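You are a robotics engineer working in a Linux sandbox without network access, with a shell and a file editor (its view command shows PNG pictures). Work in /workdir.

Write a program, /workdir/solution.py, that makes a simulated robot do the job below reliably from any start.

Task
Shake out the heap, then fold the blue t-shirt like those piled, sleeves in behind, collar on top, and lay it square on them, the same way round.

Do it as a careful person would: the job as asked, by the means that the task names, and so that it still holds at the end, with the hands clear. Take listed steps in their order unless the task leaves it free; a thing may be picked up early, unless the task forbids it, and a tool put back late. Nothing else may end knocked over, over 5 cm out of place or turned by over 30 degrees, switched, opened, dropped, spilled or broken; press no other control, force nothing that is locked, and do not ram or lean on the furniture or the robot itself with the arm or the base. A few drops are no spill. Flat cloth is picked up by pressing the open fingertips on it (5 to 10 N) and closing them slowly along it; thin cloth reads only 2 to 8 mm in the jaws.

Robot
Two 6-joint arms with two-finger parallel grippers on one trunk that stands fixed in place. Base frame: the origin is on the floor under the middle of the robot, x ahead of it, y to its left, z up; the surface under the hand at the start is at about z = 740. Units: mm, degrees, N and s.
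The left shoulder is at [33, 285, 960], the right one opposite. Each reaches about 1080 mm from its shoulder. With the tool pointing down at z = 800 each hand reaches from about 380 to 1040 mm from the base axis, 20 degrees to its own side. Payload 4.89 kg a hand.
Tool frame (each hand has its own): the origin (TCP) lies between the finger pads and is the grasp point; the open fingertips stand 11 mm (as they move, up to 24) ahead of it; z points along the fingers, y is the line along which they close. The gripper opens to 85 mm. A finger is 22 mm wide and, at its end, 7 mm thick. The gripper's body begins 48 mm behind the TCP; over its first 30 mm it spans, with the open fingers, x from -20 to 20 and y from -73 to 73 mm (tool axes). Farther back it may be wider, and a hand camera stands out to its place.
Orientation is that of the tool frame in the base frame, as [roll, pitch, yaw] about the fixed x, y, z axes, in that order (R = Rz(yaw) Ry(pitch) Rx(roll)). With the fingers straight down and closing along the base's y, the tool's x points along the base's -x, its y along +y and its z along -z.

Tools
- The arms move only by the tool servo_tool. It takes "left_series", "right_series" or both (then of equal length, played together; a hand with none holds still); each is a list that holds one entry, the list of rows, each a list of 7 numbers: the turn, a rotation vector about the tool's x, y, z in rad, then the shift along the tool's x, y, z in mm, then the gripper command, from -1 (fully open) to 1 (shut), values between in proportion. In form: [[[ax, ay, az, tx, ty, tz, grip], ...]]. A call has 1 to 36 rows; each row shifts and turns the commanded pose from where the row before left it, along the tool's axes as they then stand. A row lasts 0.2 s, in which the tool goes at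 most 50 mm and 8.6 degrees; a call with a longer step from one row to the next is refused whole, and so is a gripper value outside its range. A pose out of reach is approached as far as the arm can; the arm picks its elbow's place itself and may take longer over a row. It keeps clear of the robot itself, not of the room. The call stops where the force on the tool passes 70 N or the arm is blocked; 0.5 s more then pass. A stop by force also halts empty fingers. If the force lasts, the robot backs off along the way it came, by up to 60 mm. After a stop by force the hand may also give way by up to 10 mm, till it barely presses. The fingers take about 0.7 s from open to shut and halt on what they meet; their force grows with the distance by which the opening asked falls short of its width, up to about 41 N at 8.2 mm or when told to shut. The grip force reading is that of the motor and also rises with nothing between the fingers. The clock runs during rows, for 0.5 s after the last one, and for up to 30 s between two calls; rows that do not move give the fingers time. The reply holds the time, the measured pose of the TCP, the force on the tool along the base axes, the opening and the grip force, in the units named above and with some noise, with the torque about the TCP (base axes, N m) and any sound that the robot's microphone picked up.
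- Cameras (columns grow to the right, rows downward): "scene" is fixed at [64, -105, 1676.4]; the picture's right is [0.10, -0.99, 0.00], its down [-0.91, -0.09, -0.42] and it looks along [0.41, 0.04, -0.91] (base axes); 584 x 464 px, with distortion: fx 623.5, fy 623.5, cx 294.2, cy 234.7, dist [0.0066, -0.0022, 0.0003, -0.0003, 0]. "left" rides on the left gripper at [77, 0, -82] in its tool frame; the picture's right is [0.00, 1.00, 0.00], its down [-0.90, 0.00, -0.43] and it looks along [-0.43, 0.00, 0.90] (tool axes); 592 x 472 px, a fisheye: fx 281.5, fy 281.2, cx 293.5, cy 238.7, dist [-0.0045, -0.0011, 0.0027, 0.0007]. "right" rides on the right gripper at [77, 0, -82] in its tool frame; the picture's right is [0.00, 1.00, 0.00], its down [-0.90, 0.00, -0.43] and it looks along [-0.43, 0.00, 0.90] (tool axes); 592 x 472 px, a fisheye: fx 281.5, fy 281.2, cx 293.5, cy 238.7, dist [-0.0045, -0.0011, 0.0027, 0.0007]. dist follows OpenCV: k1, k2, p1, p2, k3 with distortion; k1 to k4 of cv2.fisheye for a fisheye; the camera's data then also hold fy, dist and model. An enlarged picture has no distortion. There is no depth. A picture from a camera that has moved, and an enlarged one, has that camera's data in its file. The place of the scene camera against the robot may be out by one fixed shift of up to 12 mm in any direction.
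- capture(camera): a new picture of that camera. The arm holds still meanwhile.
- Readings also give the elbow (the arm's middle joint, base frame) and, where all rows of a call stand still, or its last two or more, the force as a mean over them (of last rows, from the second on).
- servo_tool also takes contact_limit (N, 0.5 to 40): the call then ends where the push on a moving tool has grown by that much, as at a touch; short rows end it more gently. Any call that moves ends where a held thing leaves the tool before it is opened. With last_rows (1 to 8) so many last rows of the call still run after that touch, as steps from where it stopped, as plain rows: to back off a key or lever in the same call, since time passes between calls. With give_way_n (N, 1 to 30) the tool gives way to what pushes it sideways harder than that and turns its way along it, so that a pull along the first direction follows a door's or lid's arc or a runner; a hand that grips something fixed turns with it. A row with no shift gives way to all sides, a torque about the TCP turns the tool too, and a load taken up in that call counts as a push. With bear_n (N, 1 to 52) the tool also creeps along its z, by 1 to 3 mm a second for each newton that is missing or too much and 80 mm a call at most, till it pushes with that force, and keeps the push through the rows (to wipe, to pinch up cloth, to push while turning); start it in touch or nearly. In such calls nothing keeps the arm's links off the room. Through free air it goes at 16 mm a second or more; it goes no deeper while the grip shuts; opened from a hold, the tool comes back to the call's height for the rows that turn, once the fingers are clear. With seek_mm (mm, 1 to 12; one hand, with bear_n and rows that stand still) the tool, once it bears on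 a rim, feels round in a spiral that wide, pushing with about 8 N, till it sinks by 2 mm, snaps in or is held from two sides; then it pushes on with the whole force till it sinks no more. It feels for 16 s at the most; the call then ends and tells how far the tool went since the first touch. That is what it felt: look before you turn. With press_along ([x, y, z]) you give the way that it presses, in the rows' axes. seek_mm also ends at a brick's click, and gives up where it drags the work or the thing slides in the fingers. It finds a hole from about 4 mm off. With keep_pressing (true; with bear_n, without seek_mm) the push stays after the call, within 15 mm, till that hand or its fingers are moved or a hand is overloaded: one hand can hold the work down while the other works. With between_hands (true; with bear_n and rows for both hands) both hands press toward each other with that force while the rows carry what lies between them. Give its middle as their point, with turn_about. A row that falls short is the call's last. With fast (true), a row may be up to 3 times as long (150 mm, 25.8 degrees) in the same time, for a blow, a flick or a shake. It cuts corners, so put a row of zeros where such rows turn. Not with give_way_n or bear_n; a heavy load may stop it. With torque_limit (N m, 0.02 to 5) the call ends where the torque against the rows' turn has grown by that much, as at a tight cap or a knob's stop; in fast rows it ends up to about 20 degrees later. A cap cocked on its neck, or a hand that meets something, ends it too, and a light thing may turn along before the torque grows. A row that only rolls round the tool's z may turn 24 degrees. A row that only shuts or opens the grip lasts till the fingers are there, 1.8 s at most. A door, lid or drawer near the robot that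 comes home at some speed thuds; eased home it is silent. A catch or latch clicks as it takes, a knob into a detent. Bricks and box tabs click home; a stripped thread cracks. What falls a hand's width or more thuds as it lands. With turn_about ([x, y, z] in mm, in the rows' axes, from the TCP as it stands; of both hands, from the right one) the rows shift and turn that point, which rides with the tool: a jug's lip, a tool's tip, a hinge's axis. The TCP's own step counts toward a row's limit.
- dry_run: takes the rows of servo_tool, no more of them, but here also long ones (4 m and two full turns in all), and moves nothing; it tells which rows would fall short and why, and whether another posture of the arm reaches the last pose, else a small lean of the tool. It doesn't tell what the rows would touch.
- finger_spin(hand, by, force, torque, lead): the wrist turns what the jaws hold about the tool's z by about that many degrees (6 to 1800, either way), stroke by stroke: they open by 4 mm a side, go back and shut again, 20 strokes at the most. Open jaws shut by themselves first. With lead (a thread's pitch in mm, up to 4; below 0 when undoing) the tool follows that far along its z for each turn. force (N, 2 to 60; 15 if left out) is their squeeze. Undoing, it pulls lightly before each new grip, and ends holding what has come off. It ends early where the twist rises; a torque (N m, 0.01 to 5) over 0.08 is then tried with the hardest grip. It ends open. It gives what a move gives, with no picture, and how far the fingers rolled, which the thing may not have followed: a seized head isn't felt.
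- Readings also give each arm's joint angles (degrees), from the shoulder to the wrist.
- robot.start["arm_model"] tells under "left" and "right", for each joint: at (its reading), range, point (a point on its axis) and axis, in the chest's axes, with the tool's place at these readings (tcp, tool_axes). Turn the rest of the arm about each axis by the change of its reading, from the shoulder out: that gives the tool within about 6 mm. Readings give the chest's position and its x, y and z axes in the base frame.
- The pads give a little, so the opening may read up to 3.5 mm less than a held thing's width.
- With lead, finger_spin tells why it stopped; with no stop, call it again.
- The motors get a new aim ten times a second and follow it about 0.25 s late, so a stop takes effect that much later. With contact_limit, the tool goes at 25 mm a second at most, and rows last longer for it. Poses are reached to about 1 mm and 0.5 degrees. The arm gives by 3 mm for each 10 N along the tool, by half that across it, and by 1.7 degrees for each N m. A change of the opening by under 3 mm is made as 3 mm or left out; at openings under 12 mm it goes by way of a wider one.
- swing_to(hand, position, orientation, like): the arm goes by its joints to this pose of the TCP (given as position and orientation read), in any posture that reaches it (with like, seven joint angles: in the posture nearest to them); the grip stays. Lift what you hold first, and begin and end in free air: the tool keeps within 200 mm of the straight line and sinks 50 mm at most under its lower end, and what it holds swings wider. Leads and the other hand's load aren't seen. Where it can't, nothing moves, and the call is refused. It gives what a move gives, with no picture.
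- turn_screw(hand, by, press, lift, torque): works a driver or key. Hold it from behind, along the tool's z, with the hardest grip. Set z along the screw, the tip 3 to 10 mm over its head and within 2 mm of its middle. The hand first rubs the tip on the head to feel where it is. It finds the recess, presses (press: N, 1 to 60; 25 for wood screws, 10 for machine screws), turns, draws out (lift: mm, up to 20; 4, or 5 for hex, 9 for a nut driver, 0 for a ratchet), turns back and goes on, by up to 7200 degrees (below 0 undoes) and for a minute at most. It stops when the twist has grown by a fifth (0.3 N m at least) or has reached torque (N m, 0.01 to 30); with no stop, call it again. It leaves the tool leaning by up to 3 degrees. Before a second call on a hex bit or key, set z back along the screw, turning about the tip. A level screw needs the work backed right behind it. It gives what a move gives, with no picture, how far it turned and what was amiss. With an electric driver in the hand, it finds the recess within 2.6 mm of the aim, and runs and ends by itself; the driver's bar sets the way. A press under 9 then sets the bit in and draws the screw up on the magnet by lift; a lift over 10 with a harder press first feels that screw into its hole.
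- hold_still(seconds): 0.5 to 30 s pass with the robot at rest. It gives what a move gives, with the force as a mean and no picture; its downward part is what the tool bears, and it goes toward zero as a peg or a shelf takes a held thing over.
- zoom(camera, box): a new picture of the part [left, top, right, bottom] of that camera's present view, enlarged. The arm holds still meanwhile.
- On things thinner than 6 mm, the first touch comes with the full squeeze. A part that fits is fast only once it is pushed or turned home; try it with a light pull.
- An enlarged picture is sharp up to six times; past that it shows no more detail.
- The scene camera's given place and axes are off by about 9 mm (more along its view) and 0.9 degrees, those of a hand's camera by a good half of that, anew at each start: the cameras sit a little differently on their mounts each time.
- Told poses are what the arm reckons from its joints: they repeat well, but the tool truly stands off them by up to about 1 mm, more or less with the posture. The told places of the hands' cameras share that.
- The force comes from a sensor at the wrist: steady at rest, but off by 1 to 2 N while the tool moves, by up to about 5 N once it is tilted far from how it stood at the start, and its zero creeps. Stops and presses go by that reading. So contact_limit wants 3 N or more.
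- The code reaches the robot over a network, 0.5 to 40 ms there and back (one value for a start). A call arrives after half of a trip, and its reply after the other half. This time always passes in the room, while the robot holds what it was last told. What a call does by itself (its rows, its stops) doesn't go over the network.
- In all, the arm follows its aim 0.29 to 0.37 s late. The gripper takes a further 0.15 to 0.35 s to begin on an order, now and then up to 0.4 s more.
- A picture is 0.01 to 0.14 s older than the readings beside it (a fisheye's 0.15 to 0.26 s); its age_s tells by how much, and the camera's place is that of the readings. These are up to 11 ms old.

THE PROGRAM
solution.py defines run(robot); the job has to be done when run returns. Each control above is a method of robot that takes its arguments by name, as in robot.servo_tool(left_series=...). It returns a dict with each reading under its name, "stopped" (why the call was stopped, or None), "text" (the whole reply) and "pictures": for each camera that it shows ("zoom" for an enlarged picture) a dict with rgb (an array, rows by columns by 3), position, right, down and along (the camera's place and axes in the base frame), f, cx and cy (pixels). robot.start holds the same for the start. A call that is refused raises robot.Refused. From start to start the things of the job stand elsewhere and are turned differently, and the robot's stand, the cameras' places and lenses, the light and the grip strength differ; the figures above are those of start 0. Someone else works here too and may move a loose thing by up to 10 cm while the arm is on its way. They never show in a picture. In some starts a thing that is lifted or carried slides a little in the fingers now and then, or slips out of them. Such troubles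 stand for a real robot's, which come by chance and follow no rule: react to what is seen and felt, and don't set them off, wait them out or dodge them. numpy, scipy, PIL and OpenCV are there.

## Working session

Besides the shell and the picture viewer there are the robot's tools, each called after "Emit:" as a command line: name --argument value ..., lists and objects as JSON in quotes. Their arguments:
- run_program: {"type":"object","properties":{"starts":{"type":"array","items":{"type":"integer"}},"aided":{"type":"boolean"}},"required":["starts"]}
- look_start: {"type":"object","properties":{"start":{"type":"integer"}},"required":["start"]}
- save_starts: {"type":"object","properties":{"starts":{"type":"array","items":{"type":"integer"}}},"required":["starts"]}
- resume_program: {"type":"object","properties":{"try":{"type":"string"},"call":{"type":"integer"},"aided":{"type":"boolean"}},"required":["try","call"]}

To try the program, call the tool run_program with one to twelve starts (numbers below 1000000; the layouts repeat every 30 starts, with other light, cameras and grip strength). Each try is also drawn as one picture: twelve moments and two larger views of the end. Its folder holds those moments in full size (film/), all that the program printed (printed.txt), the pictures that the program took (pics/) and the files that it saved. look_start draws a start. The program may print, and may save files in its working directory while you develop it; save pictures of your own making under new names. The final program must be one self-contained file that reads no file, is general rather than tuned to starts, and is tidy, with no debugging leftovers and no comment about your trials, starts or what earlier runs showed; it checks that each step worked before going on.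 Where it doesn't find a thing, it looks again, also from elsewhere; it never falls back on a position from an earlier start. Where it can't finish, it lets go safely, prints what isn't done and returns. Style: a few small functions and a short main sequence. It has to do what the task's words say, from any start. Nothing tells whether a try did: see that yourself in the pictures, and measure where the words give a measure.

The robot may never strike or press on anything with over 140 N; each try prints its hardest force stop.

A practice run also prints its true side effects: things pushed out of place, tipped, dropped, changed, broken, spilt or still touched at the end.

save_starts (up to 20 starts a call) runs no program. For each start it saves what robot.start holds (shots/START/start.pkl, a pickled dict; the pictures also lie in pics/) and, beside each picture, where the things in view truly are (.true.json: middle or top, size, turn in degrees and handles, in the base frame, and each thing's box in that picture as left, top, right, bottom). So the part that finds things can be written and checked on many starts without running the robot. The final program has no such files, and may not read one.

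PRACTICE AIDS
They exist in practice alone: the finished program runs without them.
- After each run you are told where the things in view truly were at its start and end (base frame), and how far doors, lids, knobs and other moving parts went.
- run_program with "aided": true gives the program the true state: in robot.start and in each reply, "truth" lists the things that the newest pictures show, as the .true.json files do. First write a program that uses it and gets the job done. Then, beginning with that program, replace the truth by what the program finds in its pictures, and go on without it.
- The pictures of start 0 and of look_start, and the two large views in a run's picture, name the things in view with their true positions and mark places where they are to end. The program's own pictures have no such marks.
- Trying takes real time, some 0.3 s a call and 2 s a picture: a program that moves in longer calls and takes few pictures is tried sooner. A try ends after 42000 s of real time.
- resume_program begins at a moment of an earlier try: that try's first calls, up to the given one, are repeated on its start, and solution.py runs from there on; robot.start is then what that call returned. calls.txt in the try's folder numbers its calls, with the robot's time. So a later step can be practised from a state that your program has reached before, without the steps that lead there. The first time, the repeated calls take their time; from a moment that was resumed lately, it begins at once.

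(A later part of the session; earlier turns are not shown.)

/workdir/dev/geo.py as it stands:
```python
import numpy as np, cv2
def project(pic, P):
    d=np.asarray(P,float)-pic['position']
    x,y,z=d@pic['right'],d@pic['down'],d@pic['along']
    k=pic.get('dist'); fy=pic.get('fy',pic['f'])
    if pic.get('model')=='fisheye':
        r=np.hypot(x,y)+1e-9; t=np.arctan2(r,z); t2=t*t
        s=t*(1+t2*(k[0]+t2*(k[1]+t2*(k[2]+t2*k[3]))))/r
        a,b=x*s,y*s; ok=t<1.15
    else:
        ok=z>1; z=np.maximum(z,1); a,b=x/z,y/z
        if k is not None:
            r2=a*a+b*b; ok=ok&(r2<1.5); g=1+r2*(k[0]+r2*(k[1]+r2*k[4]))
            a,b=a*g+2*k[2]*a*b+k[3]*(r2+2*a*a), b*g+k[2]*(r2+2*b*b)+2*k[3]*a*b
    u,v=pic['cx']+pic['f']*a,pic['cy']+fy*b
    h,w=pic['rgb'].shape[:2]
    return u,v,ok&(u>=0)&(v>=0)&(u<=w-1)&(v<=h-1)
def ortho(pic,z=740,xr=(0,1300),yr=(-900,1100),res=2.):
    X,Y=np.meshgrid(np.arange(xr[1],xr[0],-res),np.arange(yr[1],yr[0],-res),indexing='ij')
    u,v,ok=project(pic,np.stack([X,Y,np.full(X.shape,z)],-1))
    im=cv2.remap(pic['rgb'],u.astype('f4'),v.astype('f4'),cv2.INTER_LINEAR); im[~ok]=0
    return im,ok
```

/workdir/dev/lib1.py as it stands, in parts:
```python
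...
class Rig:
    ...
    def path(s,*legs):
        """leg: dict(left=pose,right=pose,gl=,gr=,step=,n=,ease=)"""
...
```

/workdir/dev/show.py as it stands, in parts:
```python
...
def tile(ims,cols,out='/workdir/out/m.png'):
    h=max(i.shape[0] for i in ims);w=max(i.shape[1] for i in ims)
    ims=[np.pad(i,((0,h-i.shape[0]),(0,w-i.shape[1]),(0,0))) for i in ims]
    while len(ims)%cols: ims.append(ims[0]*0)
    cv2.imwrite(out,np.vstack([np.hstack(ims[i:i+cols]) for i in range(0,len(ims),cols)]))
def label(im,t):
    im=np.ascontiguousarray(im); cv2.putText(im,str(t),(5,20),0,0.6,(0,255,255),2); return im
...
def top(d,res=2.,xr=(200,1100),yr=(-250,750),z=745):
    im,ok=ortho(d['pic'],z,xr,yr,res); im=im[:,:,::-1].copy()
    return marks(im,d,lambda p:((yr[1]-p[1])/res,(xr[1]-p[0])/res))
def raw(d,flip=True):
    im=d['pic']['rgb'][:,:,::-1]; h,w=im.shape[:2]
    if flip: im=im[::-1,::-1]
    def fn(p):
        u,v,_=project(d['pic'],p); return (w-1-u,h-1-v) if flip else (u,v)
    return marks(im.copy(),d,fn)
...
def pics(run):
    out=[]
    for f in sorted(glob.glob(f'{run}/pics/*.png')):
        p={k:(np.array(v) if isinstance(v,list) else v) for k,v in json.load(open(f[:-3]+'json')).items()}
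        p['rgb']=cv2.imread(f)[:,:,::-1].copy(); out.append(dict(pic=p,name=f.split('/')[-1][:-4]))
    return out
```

View /workdir/out/m.png

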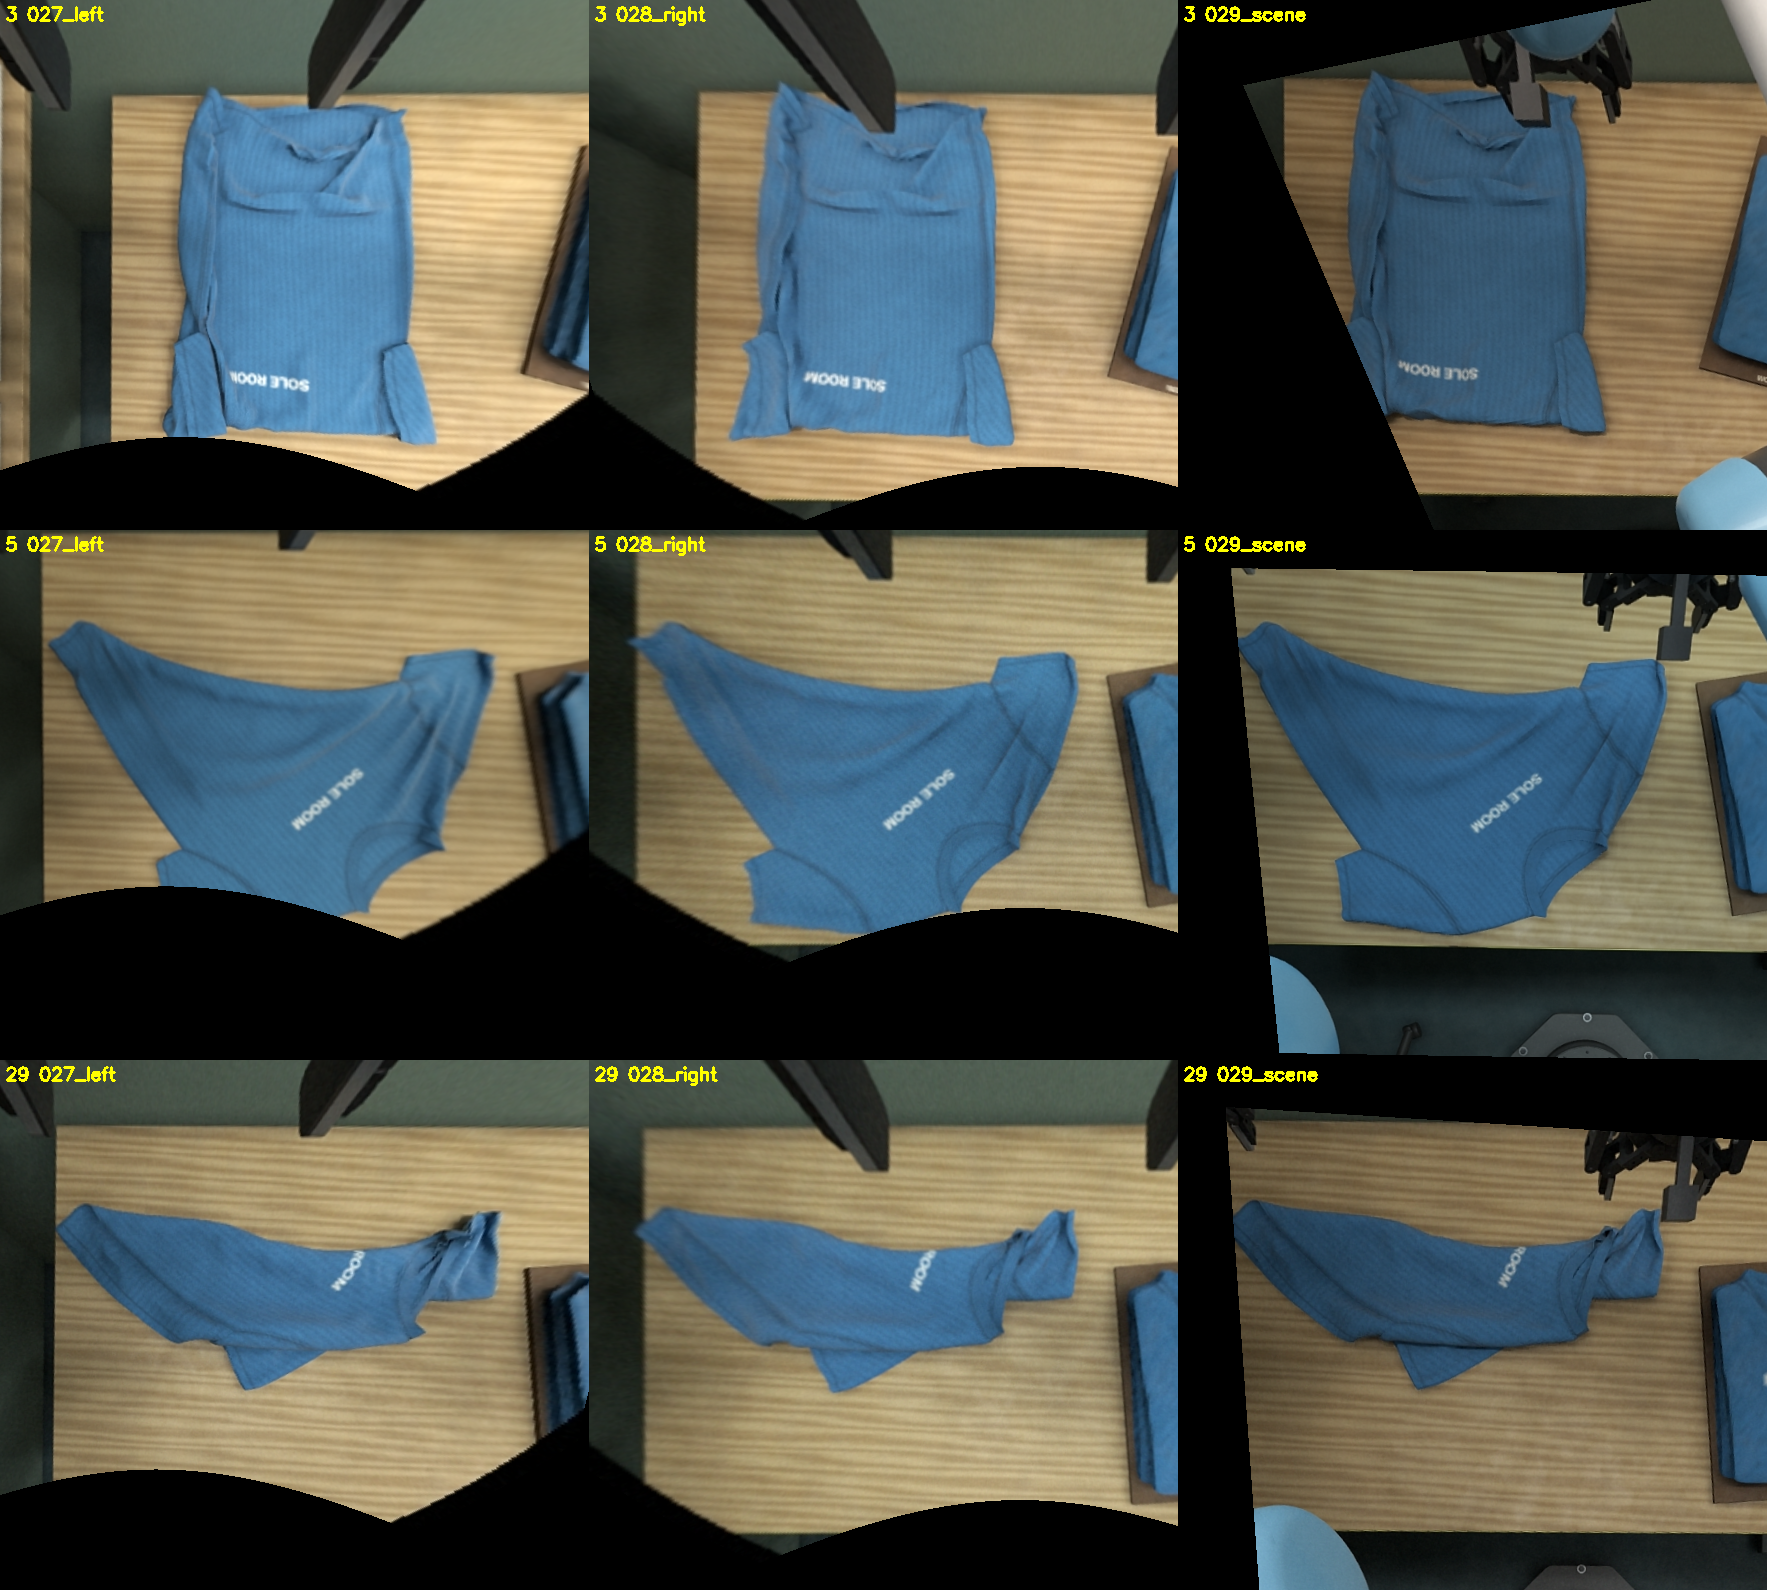

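```bash
cd /workdir; python3 - <<'E'
import sys; sys.path.insert(0,'dev')
from show import *
ims=[]
for s in (3,13,8,20,9,19,29,5,23,25,21,27):
    P=pics(f'runs/006_start{s}')
    a=[d for d in P if 'left' in d['name']][1]; b=[d for d in P if 'right' in d['name']][2]
    for d in (a,b): ims.append(label(raw(d)[:,150:440],f'{s} {d["name"]}'))
tile(ims,6)
E
```

```text
(no output)
```

View /workdir/out/m.png

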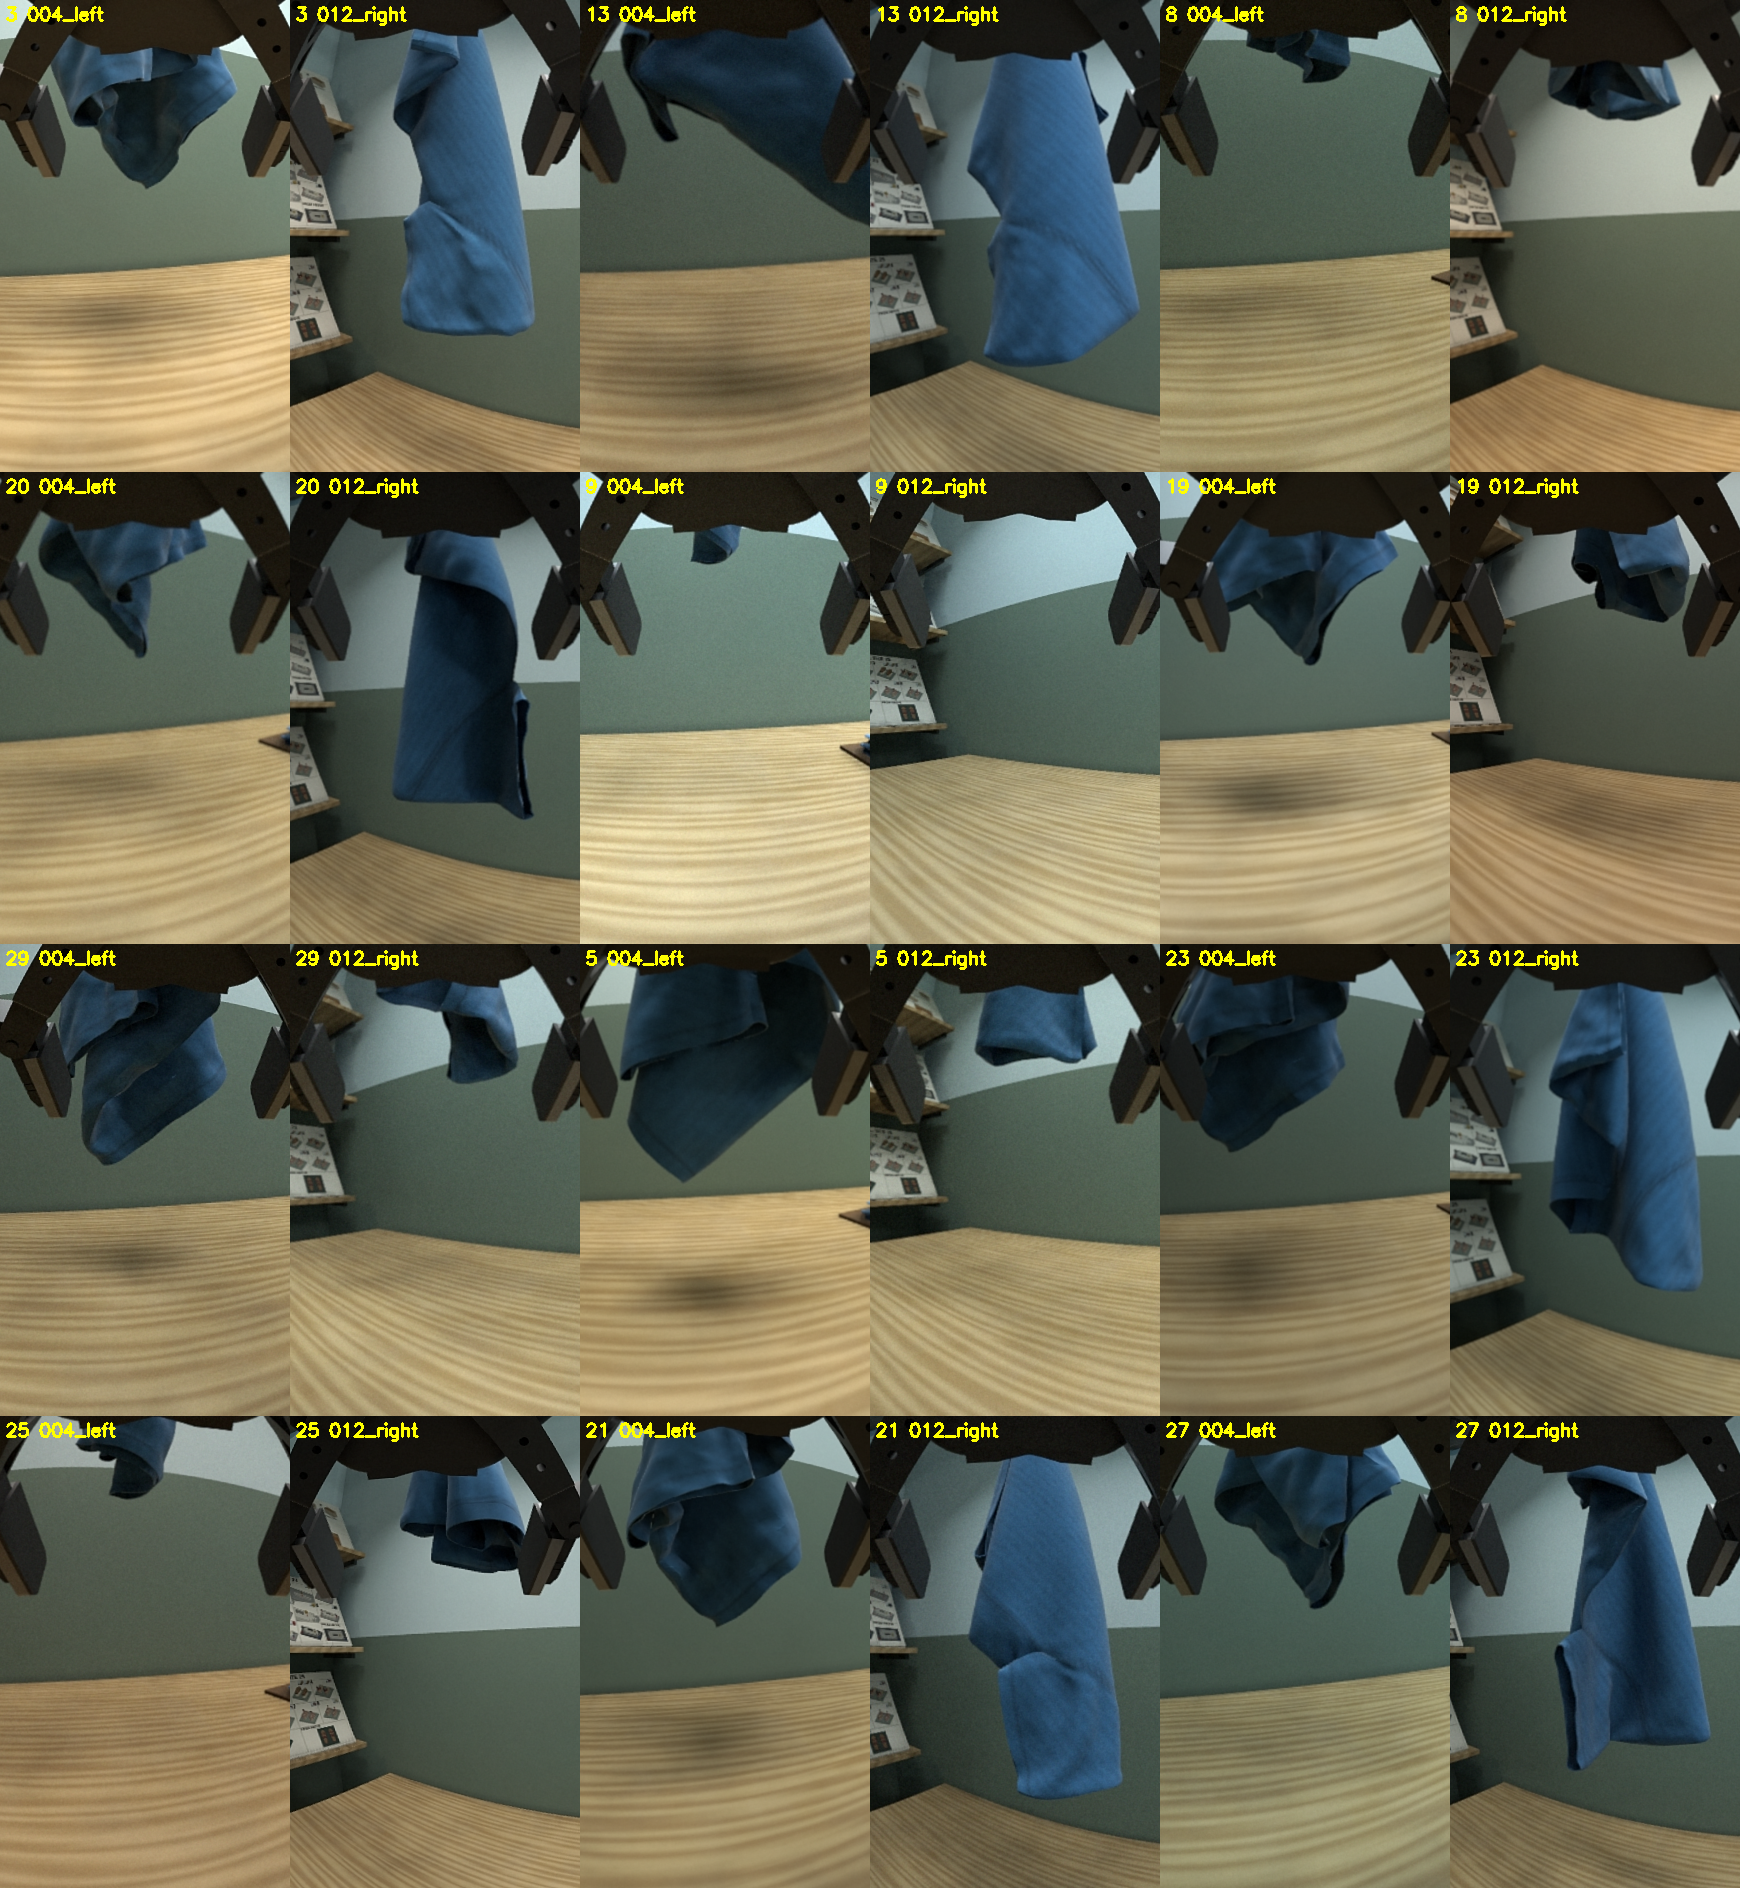

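```bash
cd /workdir; python3 - <<'E'
import sys; sys.path.insert(0,'dev')
from show import *
ims=[]
for s in (23,25,21,27):
    P=pics(f'runs/006_start{s}')
    d=P[-3]; ims.append(label(top(d,2.2,xr=(250,1000),yr=(-250,700)),f'{s} {d["name"]}'))
for s in (8,9,13,19):
    P=pics(f'runs/006_start{s}')
    d=P[-4]; ims.append(label(top(d,2.2,xr=(250,1000),yr=(-250,700)),f'{s} {d["name"]}'))
for s,n in ((3,'015'),(13,'015'),(20,'015'),(8,'015'),(3,'022'),(3,'023'),(5,'022'),(5,'023')):
    d=[d for d in pics(f'runs/006_start{s}') if d['name'].startswith(n)][0]; ims.append(label(cv2.resize(raw(d),(432,341)),f'{s} {d["name"]}'))
tile(ims,4)
E
```

```text
(no output)
```

View /workdir/out/m.png

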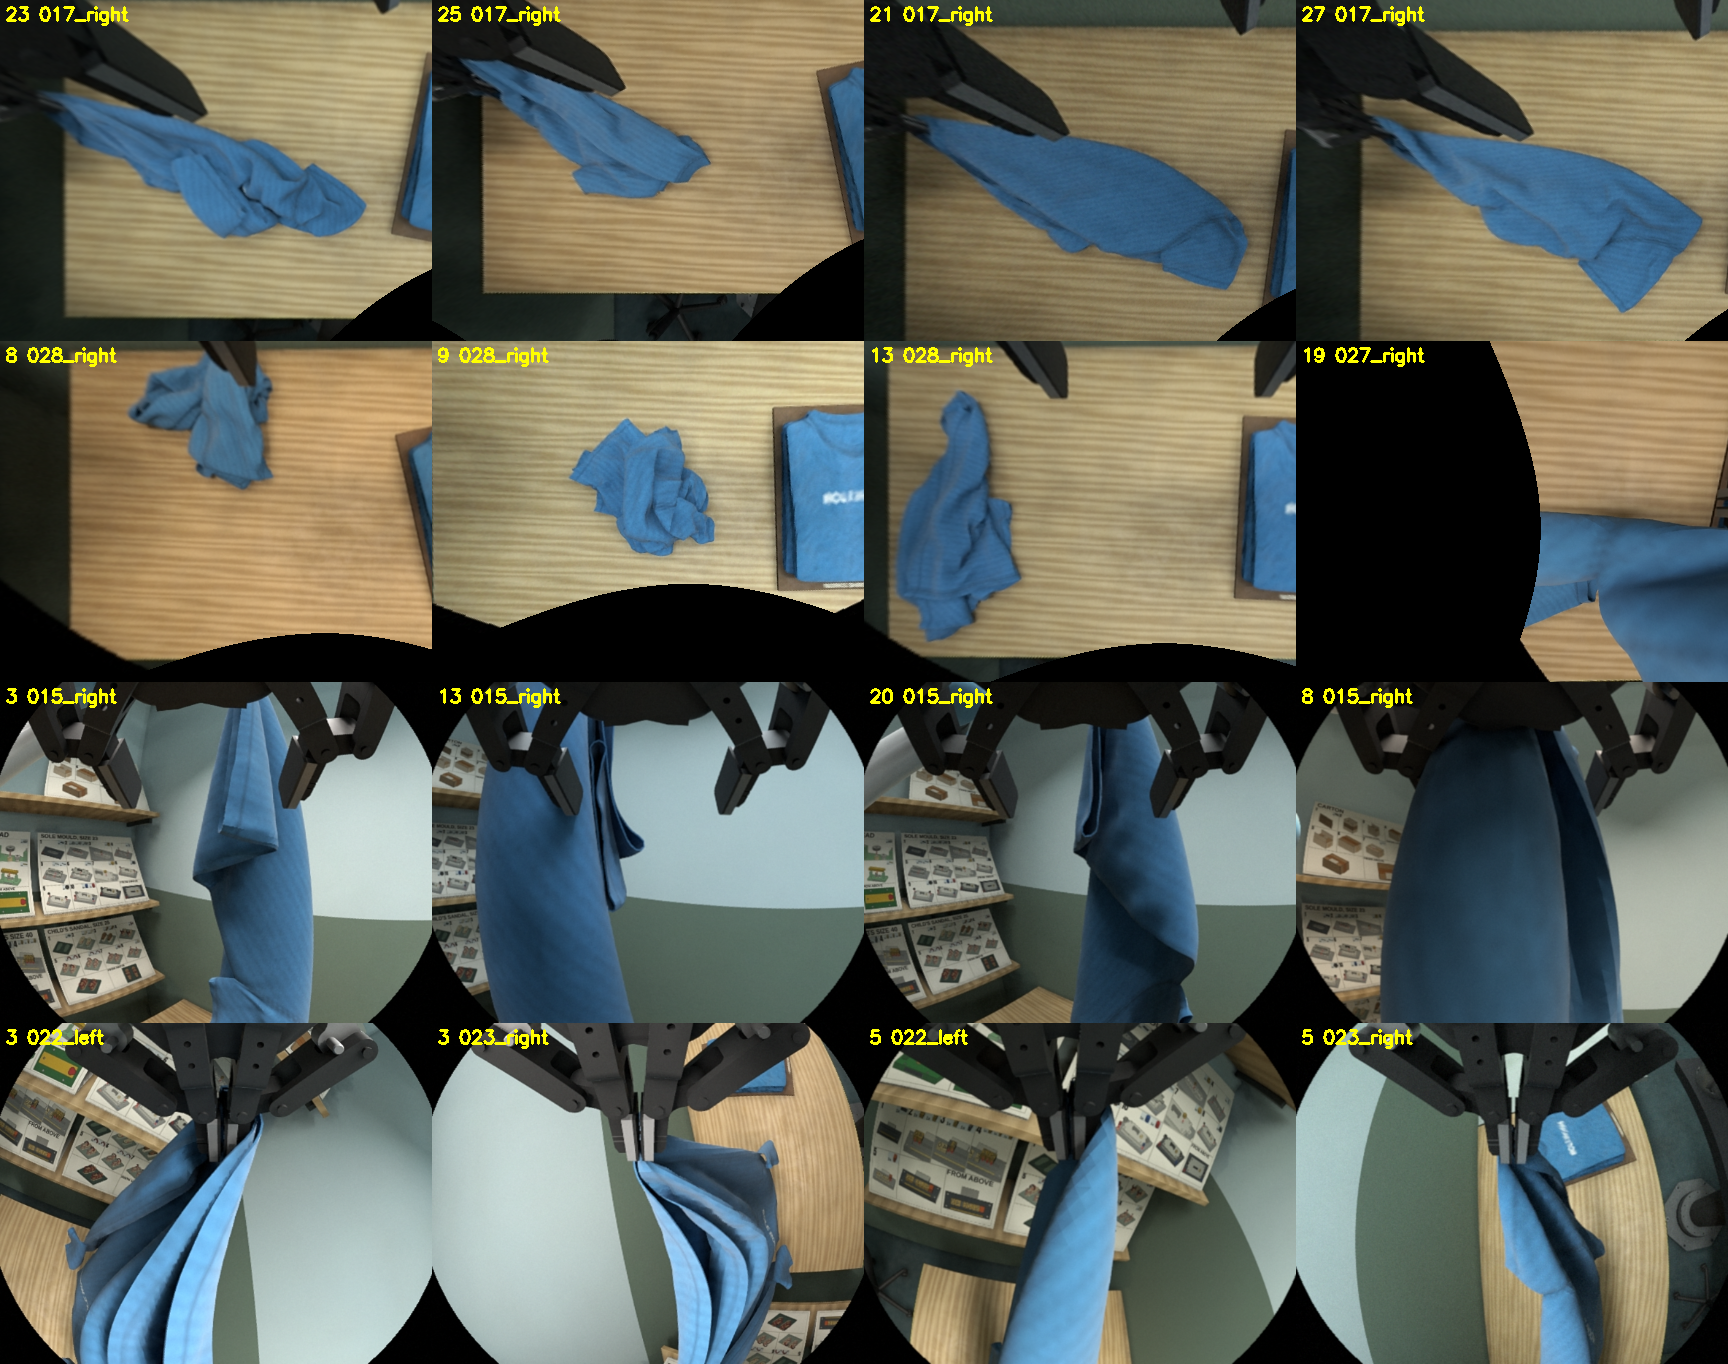

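```bash
cd /workdir; python3 - <<'E'
import sys; sys.path.insert(0,'dev')
from show import *
ims=[]
for s,k in ((5,-3),(3,-4)):
    d=pics(f'runs/006_start{s}')[k]
    im=top(d,1.,xr=(300,1000),yr=(-150,700),z=743)
    for y in range(-100,700,100): cv2.line(im,(700-y,0),(700-y,699),(255,255,255),1); cv2.putText(im,str(y),(700-y+2,12),0,.4,(0,0,255))
    for x in range(400,1000,100): cv2.line(im,(0,1000-x),(849,1000-x),(255,255,255),1); cv2.putText(im,str(x),(2,1000-x-2),0,.4,(0,0,255))
    ims.append(im)
tile(ims,2)
E
```

```text
(no output)
```

View /workdir/out/m.png

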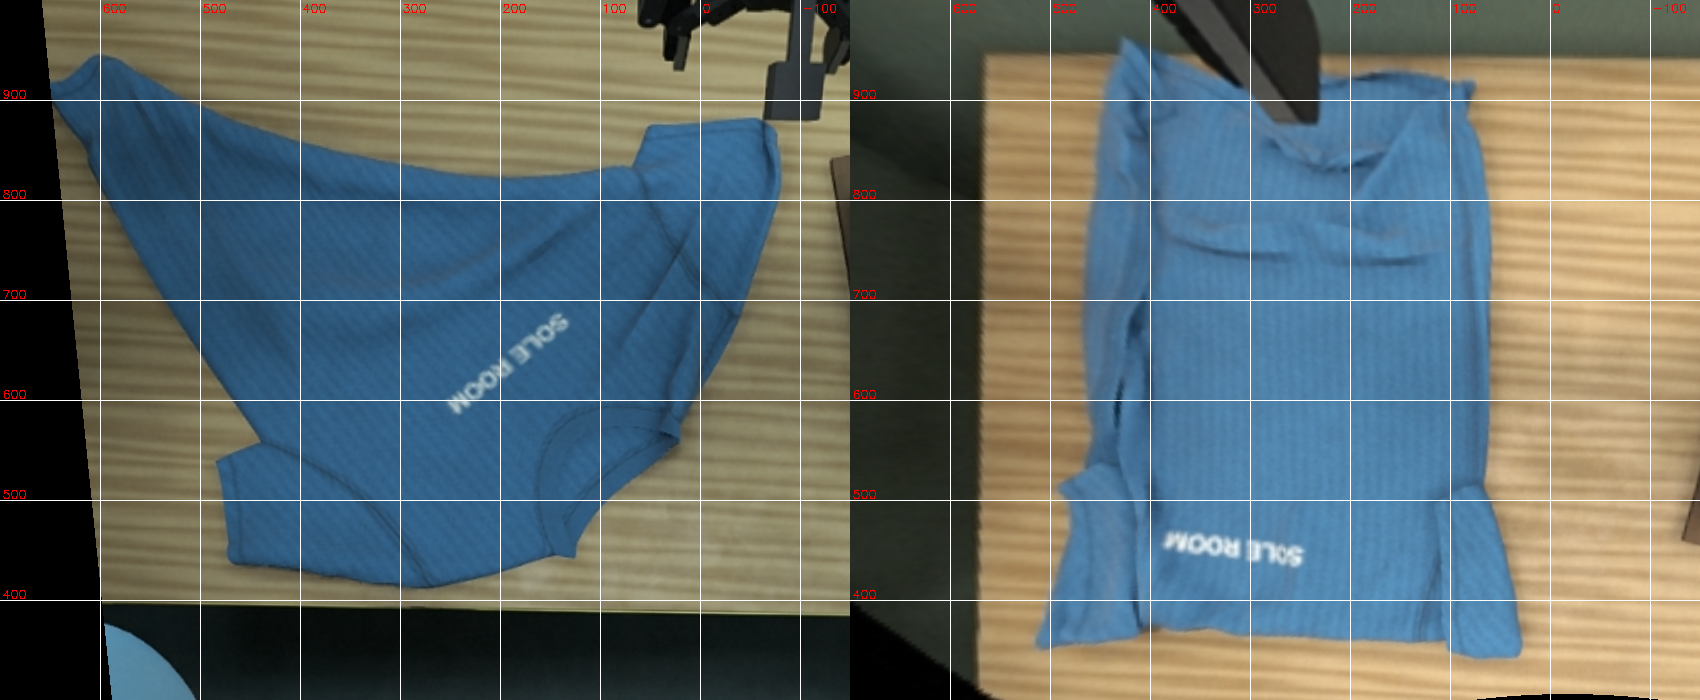

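```bash
cd /workdir; ls; ls dev runs; cat dev/lib1.py; cat dev/e2.py
```

```text
dev
out
pics
runs
shots
solution.py
start0
dev:
e1.py
e2.py
geo.py
kin.py
lay.py
layouts.py
lib0.py
lib1.py
m2.py
mock.py
mont.py
mont2.py
show.py
t1.py

runs:
002_start1
004_start3
005_start0
005_start1
005_start2
005_start4
005_start5
005_start6
006_start13
006_start19
006_start20
006_start21
006_start23
006_start25
006_start27
006_start29
006_start3
006_start5
006_start8
006_start9
import numpy as np, cv2, time, pickle, os
from scipy.spatial.transform import Rotation as Rot
np.set_printoptions(precision=1,suppress=True,linewidth=200)
TABLE=740.
HANDS=('left','right')
BASE={'left':np.array([60.,420]),'right':np.array([60.,-420])}
SIDE={'left':1,'right':-1}
def tool(heading,lean,roll):
    return Rot.from_euler('ZYZ',[heading,180-lean,roll],degrees=True)
def plane(h,p):
    d=np.asarray(p[:2],float)-BASE[h]
    return np.degrees(np.arctan2(d[1],d[0])+SIDE[h]*np.arcsin(min(1,134/np.hypot(*d))))
def unit(a):
    return np.array([np.cos(np.radians(a)),np.sin(np.radians(a))])
def P(xy,z,heading,lean=0.,roll=0.):
    return np.array([xy[0],xy[1],z,heading,lean,roll],float)
def stretch(h,p,lean):
    """distance shoulder - wrist for a tool that leans within the arm's plane"""
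    r=np.sqrt(max(1,np.sum((np.asarray(p[:2])-BASE[h])**2)-134**2)); a=np.radians(lean)
    return np.hypot(r-242*np.sin(a)-100*np.cos(a),p[2]-960+242*np.cos(a)-100*np.sin(a))
def H(h,xy,z,yaw=None,lean=0.,roll=None):
    p=np.array([xy[0],xy[1],z],float); hd=plane(h,p)
    ls=np.arange(lean,131.); d=stretch(h,p,ls)
    ok=np.nonzero(d<=max(785,d.min()+8))[0]
    return P(p,z,hd,ls[ok[0]],hd-yaw if yaw is not None else roll or 0.)
class Rig:
    def __init__(s,robot):
        s.robot=robot; s.r=robot.start; s.n=0
        s.grip={h:(-1. if s.r[h+'_grip_width']>15 else 1.) for h in HANDS}
        s.cmd={h:np.r_[s.pos(h),0,0,0] for h in HANDS}
        s.truth=None; s.note(s.r)
    def note(s,r):
        for t in r.get('truth',[]) or []:
            if 'works' in t['name']: s.truth=t
    def pos(s,h): return np.array(s.r[h+'_position'],float)
    def rot(s,h): return Rot.from_euler('xyz',s.r[h+'_orientation'],degrees=True)
    def rows(s,h,poses):
        p,R=s.pos(h),s.rot(h); out=[]; last=s.cmd[h]
        for i,(q,g) in enumerate(poses):
            Q=tool(*q[3:])
            if np.array_equal(q,last): out.append([0]*6+[g]); continue
            out.append([*(R.inv()*Q).as_rotvec(),*R.inv().apply(q[:3]-p),g]); p,R,last=q[:3],Q,q
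        return [[float(v) for v in r] for r in out]
    def path(s,*legs):
        """leg: dict(left=pose,right=pose,gl=,gr=,step=,n=,ease=)"""
        cur=dict(s.cmd); gr=dict(s.grip); seq={h:[] for h in HANDS}
        for leg in legs:
            tg={h:np.array(leg.get(h,cur[h]),float) for h in HANDS}
            d=max(max(np.linalg.norm((tg[h]-cur[h])[:3])/leg.get('step',70.),np.abs((tg[h]-cur[h])[3:]).sum()/leg.get('turn',20.)) for h in HANDS)
            ease=leg.get('ease',0.)
            n=leg.get('n',max(1,int(np.ceil(d*(1+ease*.5)))))
            for k in range(1,n+1):
                t=k/n; t=(1-ease)*t+ease*t*t*(3-2*t)
                for h in HANDS:
                    G=leg.get('g'+h[0],gr[h])
                    seq[h].append((tg[h] if k==n else cur[h]+(tg[h]-cur[h])*t,gr[h]+(G-gr[h])*k/n if leg.get('ramp') else G))
            cur=tg; gr={h:seq[h][-1][1] for h in HANDS}
        return seq
    def go(s,*legs,tag='',**kw):
        seq=s.path(*legs)
        used=[h for h in HANDS if any(h in l or 'g'+h[0] in l for l in legs)]
        if not any(k in kw for k in('bear_n','contact_limit')): kw['fast']=True
        return s.play({h:seq[h] for h in used},tag,**kw)
    def play(s,seq,tag='',**kw):
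        N=len(next(iter(seq.values())))
        for i in range(0,N,36):
            t=time.time(); t0=s.r['time']
            s.r=s.robot.servo_tool(**{h+'_series':[s.rows(h,q[i:i+36])] for h,q in seq.items()},**kw)
            s.n+=1
            for h in seq: s.cmd[h],s.grip[h]=seq[h][i:i+36][-1]
            print(f'#{s.n} {tag} rows {min(36,N-i)} t={s.r["time"]:.1f} (+{s.r["time"]-t0:.1f}) real {time.time()-t:.0f}',*[f'| {h[0]} {s.pos(h)} err{np.linalg.norm(s.pos(h)-s.cmd[h][:3]):.0f}/{np.degrees((s.rot(h).inv()*tool(*s.cmd[h][3:])).magnitude()):.0f} F{s.r[h+"_force"]} w{s.r[h+"_grip_width"]} gf{s.r[h+"_grasp_force"]}' for h in seq],s.r['stopped'] or '',flush=True)
            if s.r['stopped']: print(s.r['text']); break
        return s.r
    def cap(s,c,tag='',box=None):
        r=s.robot.capture(camera=c) if box is None else s.robot.zoom(camera=c,box=[int(b) for b in box])
        s.n+=1; s.note(r); pic=r['pictures'][c if box is None else 'zoom']
        if not getattr(s.robot,'mock',0):
            pickle.dump(dict(pic=pic,truth=s.truth,cmd=dict(s.cmd),cam=c,r={k:v for k,v in r.items() if k!='pictures'}),open(f'c{s.n:03d}_{tag}_{c}{"" if box is None else "Z"}.pkl','wb'))
            if s.truth: print(f'#{s.n} cap {c} {tag}',np.array(s.truth['own_corners']).astype(int).tolist(),s.truth['neck'],s.truth['lies_open'],flush=True)
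        return pic
def layout(g):
    c=g.truth['centre']
    k=min(LAY,key=lambda k:np.hypot(k[0]-c[0],k[1]-c[1])); return LAY[k]
def corners(g): return np.array(g.truth['own_corners'])
def survey(g,tag,hands=HANDS):
    for h in hands: g.cap(h,tag)
    g.cap('scene',tag)
def air_grab(g,h,idx,tag,dz=22,lean=65):
    g.cap(h,tag+'1'); g.cap('scene',tag+'1')
    c=corners(g); idx=int(np.argmin(c[:,2])) if idx is None else idx
    hd=plane(h,c[idx])
    g.go({h:H(h,c[idx,:2]-90*unit(hd),c[idx,2]+dz+10,lean=lean),'ease':.5},tag='near')
    g.cap(h,tag+'2'); c=corners(g)
    return idx,H(h,c[idx,:2]+5*unit(hd),c[idx,2]+dz,lean=lean)
def run(robot):
    g=Rig(robot); L,R=HANDS
    s,near,px,py,pa=layout(g)
    V={3:'hem',13:'hem',8:'hem',20:'hem',9:'diag',19:'diag',29:'diag',5:'diag',23:'drag',25:'drag',21:'drag',27:'drag'}.get(s,'hem')
    print('start',s,V)
    yp=py+190  # left edge of the pile
    c=np.array(g.truth['centre'])
    st=np.array([650,min(yp+280,190)])
    hr,hl=plane('right',st),plane('left',st)
    viewl=H(L,st-150*unit(hl),930,lean=55)
    g.go(dict(right=H(R,c,1000),left=H(L,[520,450],1100)),dict(right=H(R,c,910)),tag='over')
    g.go(dict(right=H(R,c,835),step=45),dict(gr=1.),
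         dict(right=H(R,(st+c[:2])/2,1200,lean=25),left=H(L,[520,400],1000,lean=25)),dict(right=H(R,st,1460,lean=65),left=viewl,ease=.3),tag='lift')
    ia,ga=air_grab(g,'left',None,'hangP')
    d=unit(90)
    top=H(L,st,1740,lean=95,roll=-165)
    g.go(dict(left=ga,step=45),dict(gl=1.),
         dict(left=H(L,st+190*d,1330,lean=65,roll=-80),right=H(R,st-190*d,1330,lean=30),ease=.5),
         dict(left=H(L,st+170*d,1420,lean=70,roll=-100),right=H(R,st-210*d,1230,lean=10),gr=-1.,n=3),
         dict(left=H(L,st+150*d,1480,lean=75,roll=-120),right=H(R,st-230*d,1200,lean=10),n=2),
         dict(left=top,right=H(R,st-260*unit(hr),1230 if V!='diag' else 950,lean=65),ease=.5),tag='swap')
    g.cap('right','hangA0')
    lo=top.copy(); lo[2]-=110
    g.go(dict(left=lo,n=1),dict(left=top,n=1),dict(left=lo,n=1),dict(left=top,n=1),dict(left=top+[0,0,.5,0,0,0],n=3),tag='shake')
    if V=='drag':
        g.cap('right','hangA1'); g.cap('scene','hangA1')
        a=np.array([near+170,yp+120]); b=np.array([near+450,yp+680])
        g.go(dict(left=H(L,a,1560,lean=60,roll=-165),right=H(R,[520,yp-150],1200,0),ease=.5),
             dict(left=H(L,a+.2*(b-a),1380,lean=35,roll=-150)),
             dict(left=H(L,b,800,roll=-90),right=H(R,[near+330,yp+100],1130,30)),tag='drag')
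        survey(g,'dragged')
        g.cap(R,'dragged',[130,20,460,300])
        return
    if V=='hem':
        ib,gb=air_grab(g,'right',1-ia,'hangA',dz=12)
    else:
        ib,gb=air_grab(g,'right',None,'hangA')
    D=top[2]-gb[2]-15; print('span',D)
    yc=max(yp+400,yp+20+D/2) if V=='diag' else yp+390
    def both(x,z,D=D):
        l,r=np.array([x,yc+D/2]),np.array([x,yc-D/2])
        return dict(left=H(L,l,z,90,lean=np.interp(z,[900,1500],[0,45])),right=H(R,r,z,-90,lean=np.interp(z,[900,1500],[0,45])))
    Z=1500 if V=='hem' else 1330
    x0=600
    g.go(dict(right=gb,step=45),dict(gr=1.),dict(**both(x0,Z,D-60),ease=.5),dict(**both(x0,Z),n=2),tag='spread')
    survey(g,'spread')
    g.go(dict(**both(x0+40,Z-100),n=1),dict(**both(x0,Z),n=1),dict(**both(x0+40,Z-100),n=1),dict(**both(x0,Z),n=1),dict(**both(x0,Z+1),n=2),tag='shake')
    survey(g,'shaken')
    hang=700 if V=='hem' else 520
    xe=min(near+hang-30,60+np.sqrt(985**2-(yc-D/2+420)**2))
    xs=max(xe-hang+40,400)
    g.go(dict(**both(xs,740+hang-10),ease=.3),dict(**both((xs+xe)/2,740+hang/2+20)),dict(**both(xe-60,840)),dict(**both(xe,772),step=40),
         dict(gl=-.3,gr=-.3),dict(**both(xe,850),gl=-1.,gr=-1.),dict(left=H(L,[near+380,yc+200],1130,0),right=H(R,[near+330,yc-260],1130,0)),tag='lay')
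    survey(g,'laid')
    for h in HANDS: g.cap(h,'laid',[130,20,460,300])
```

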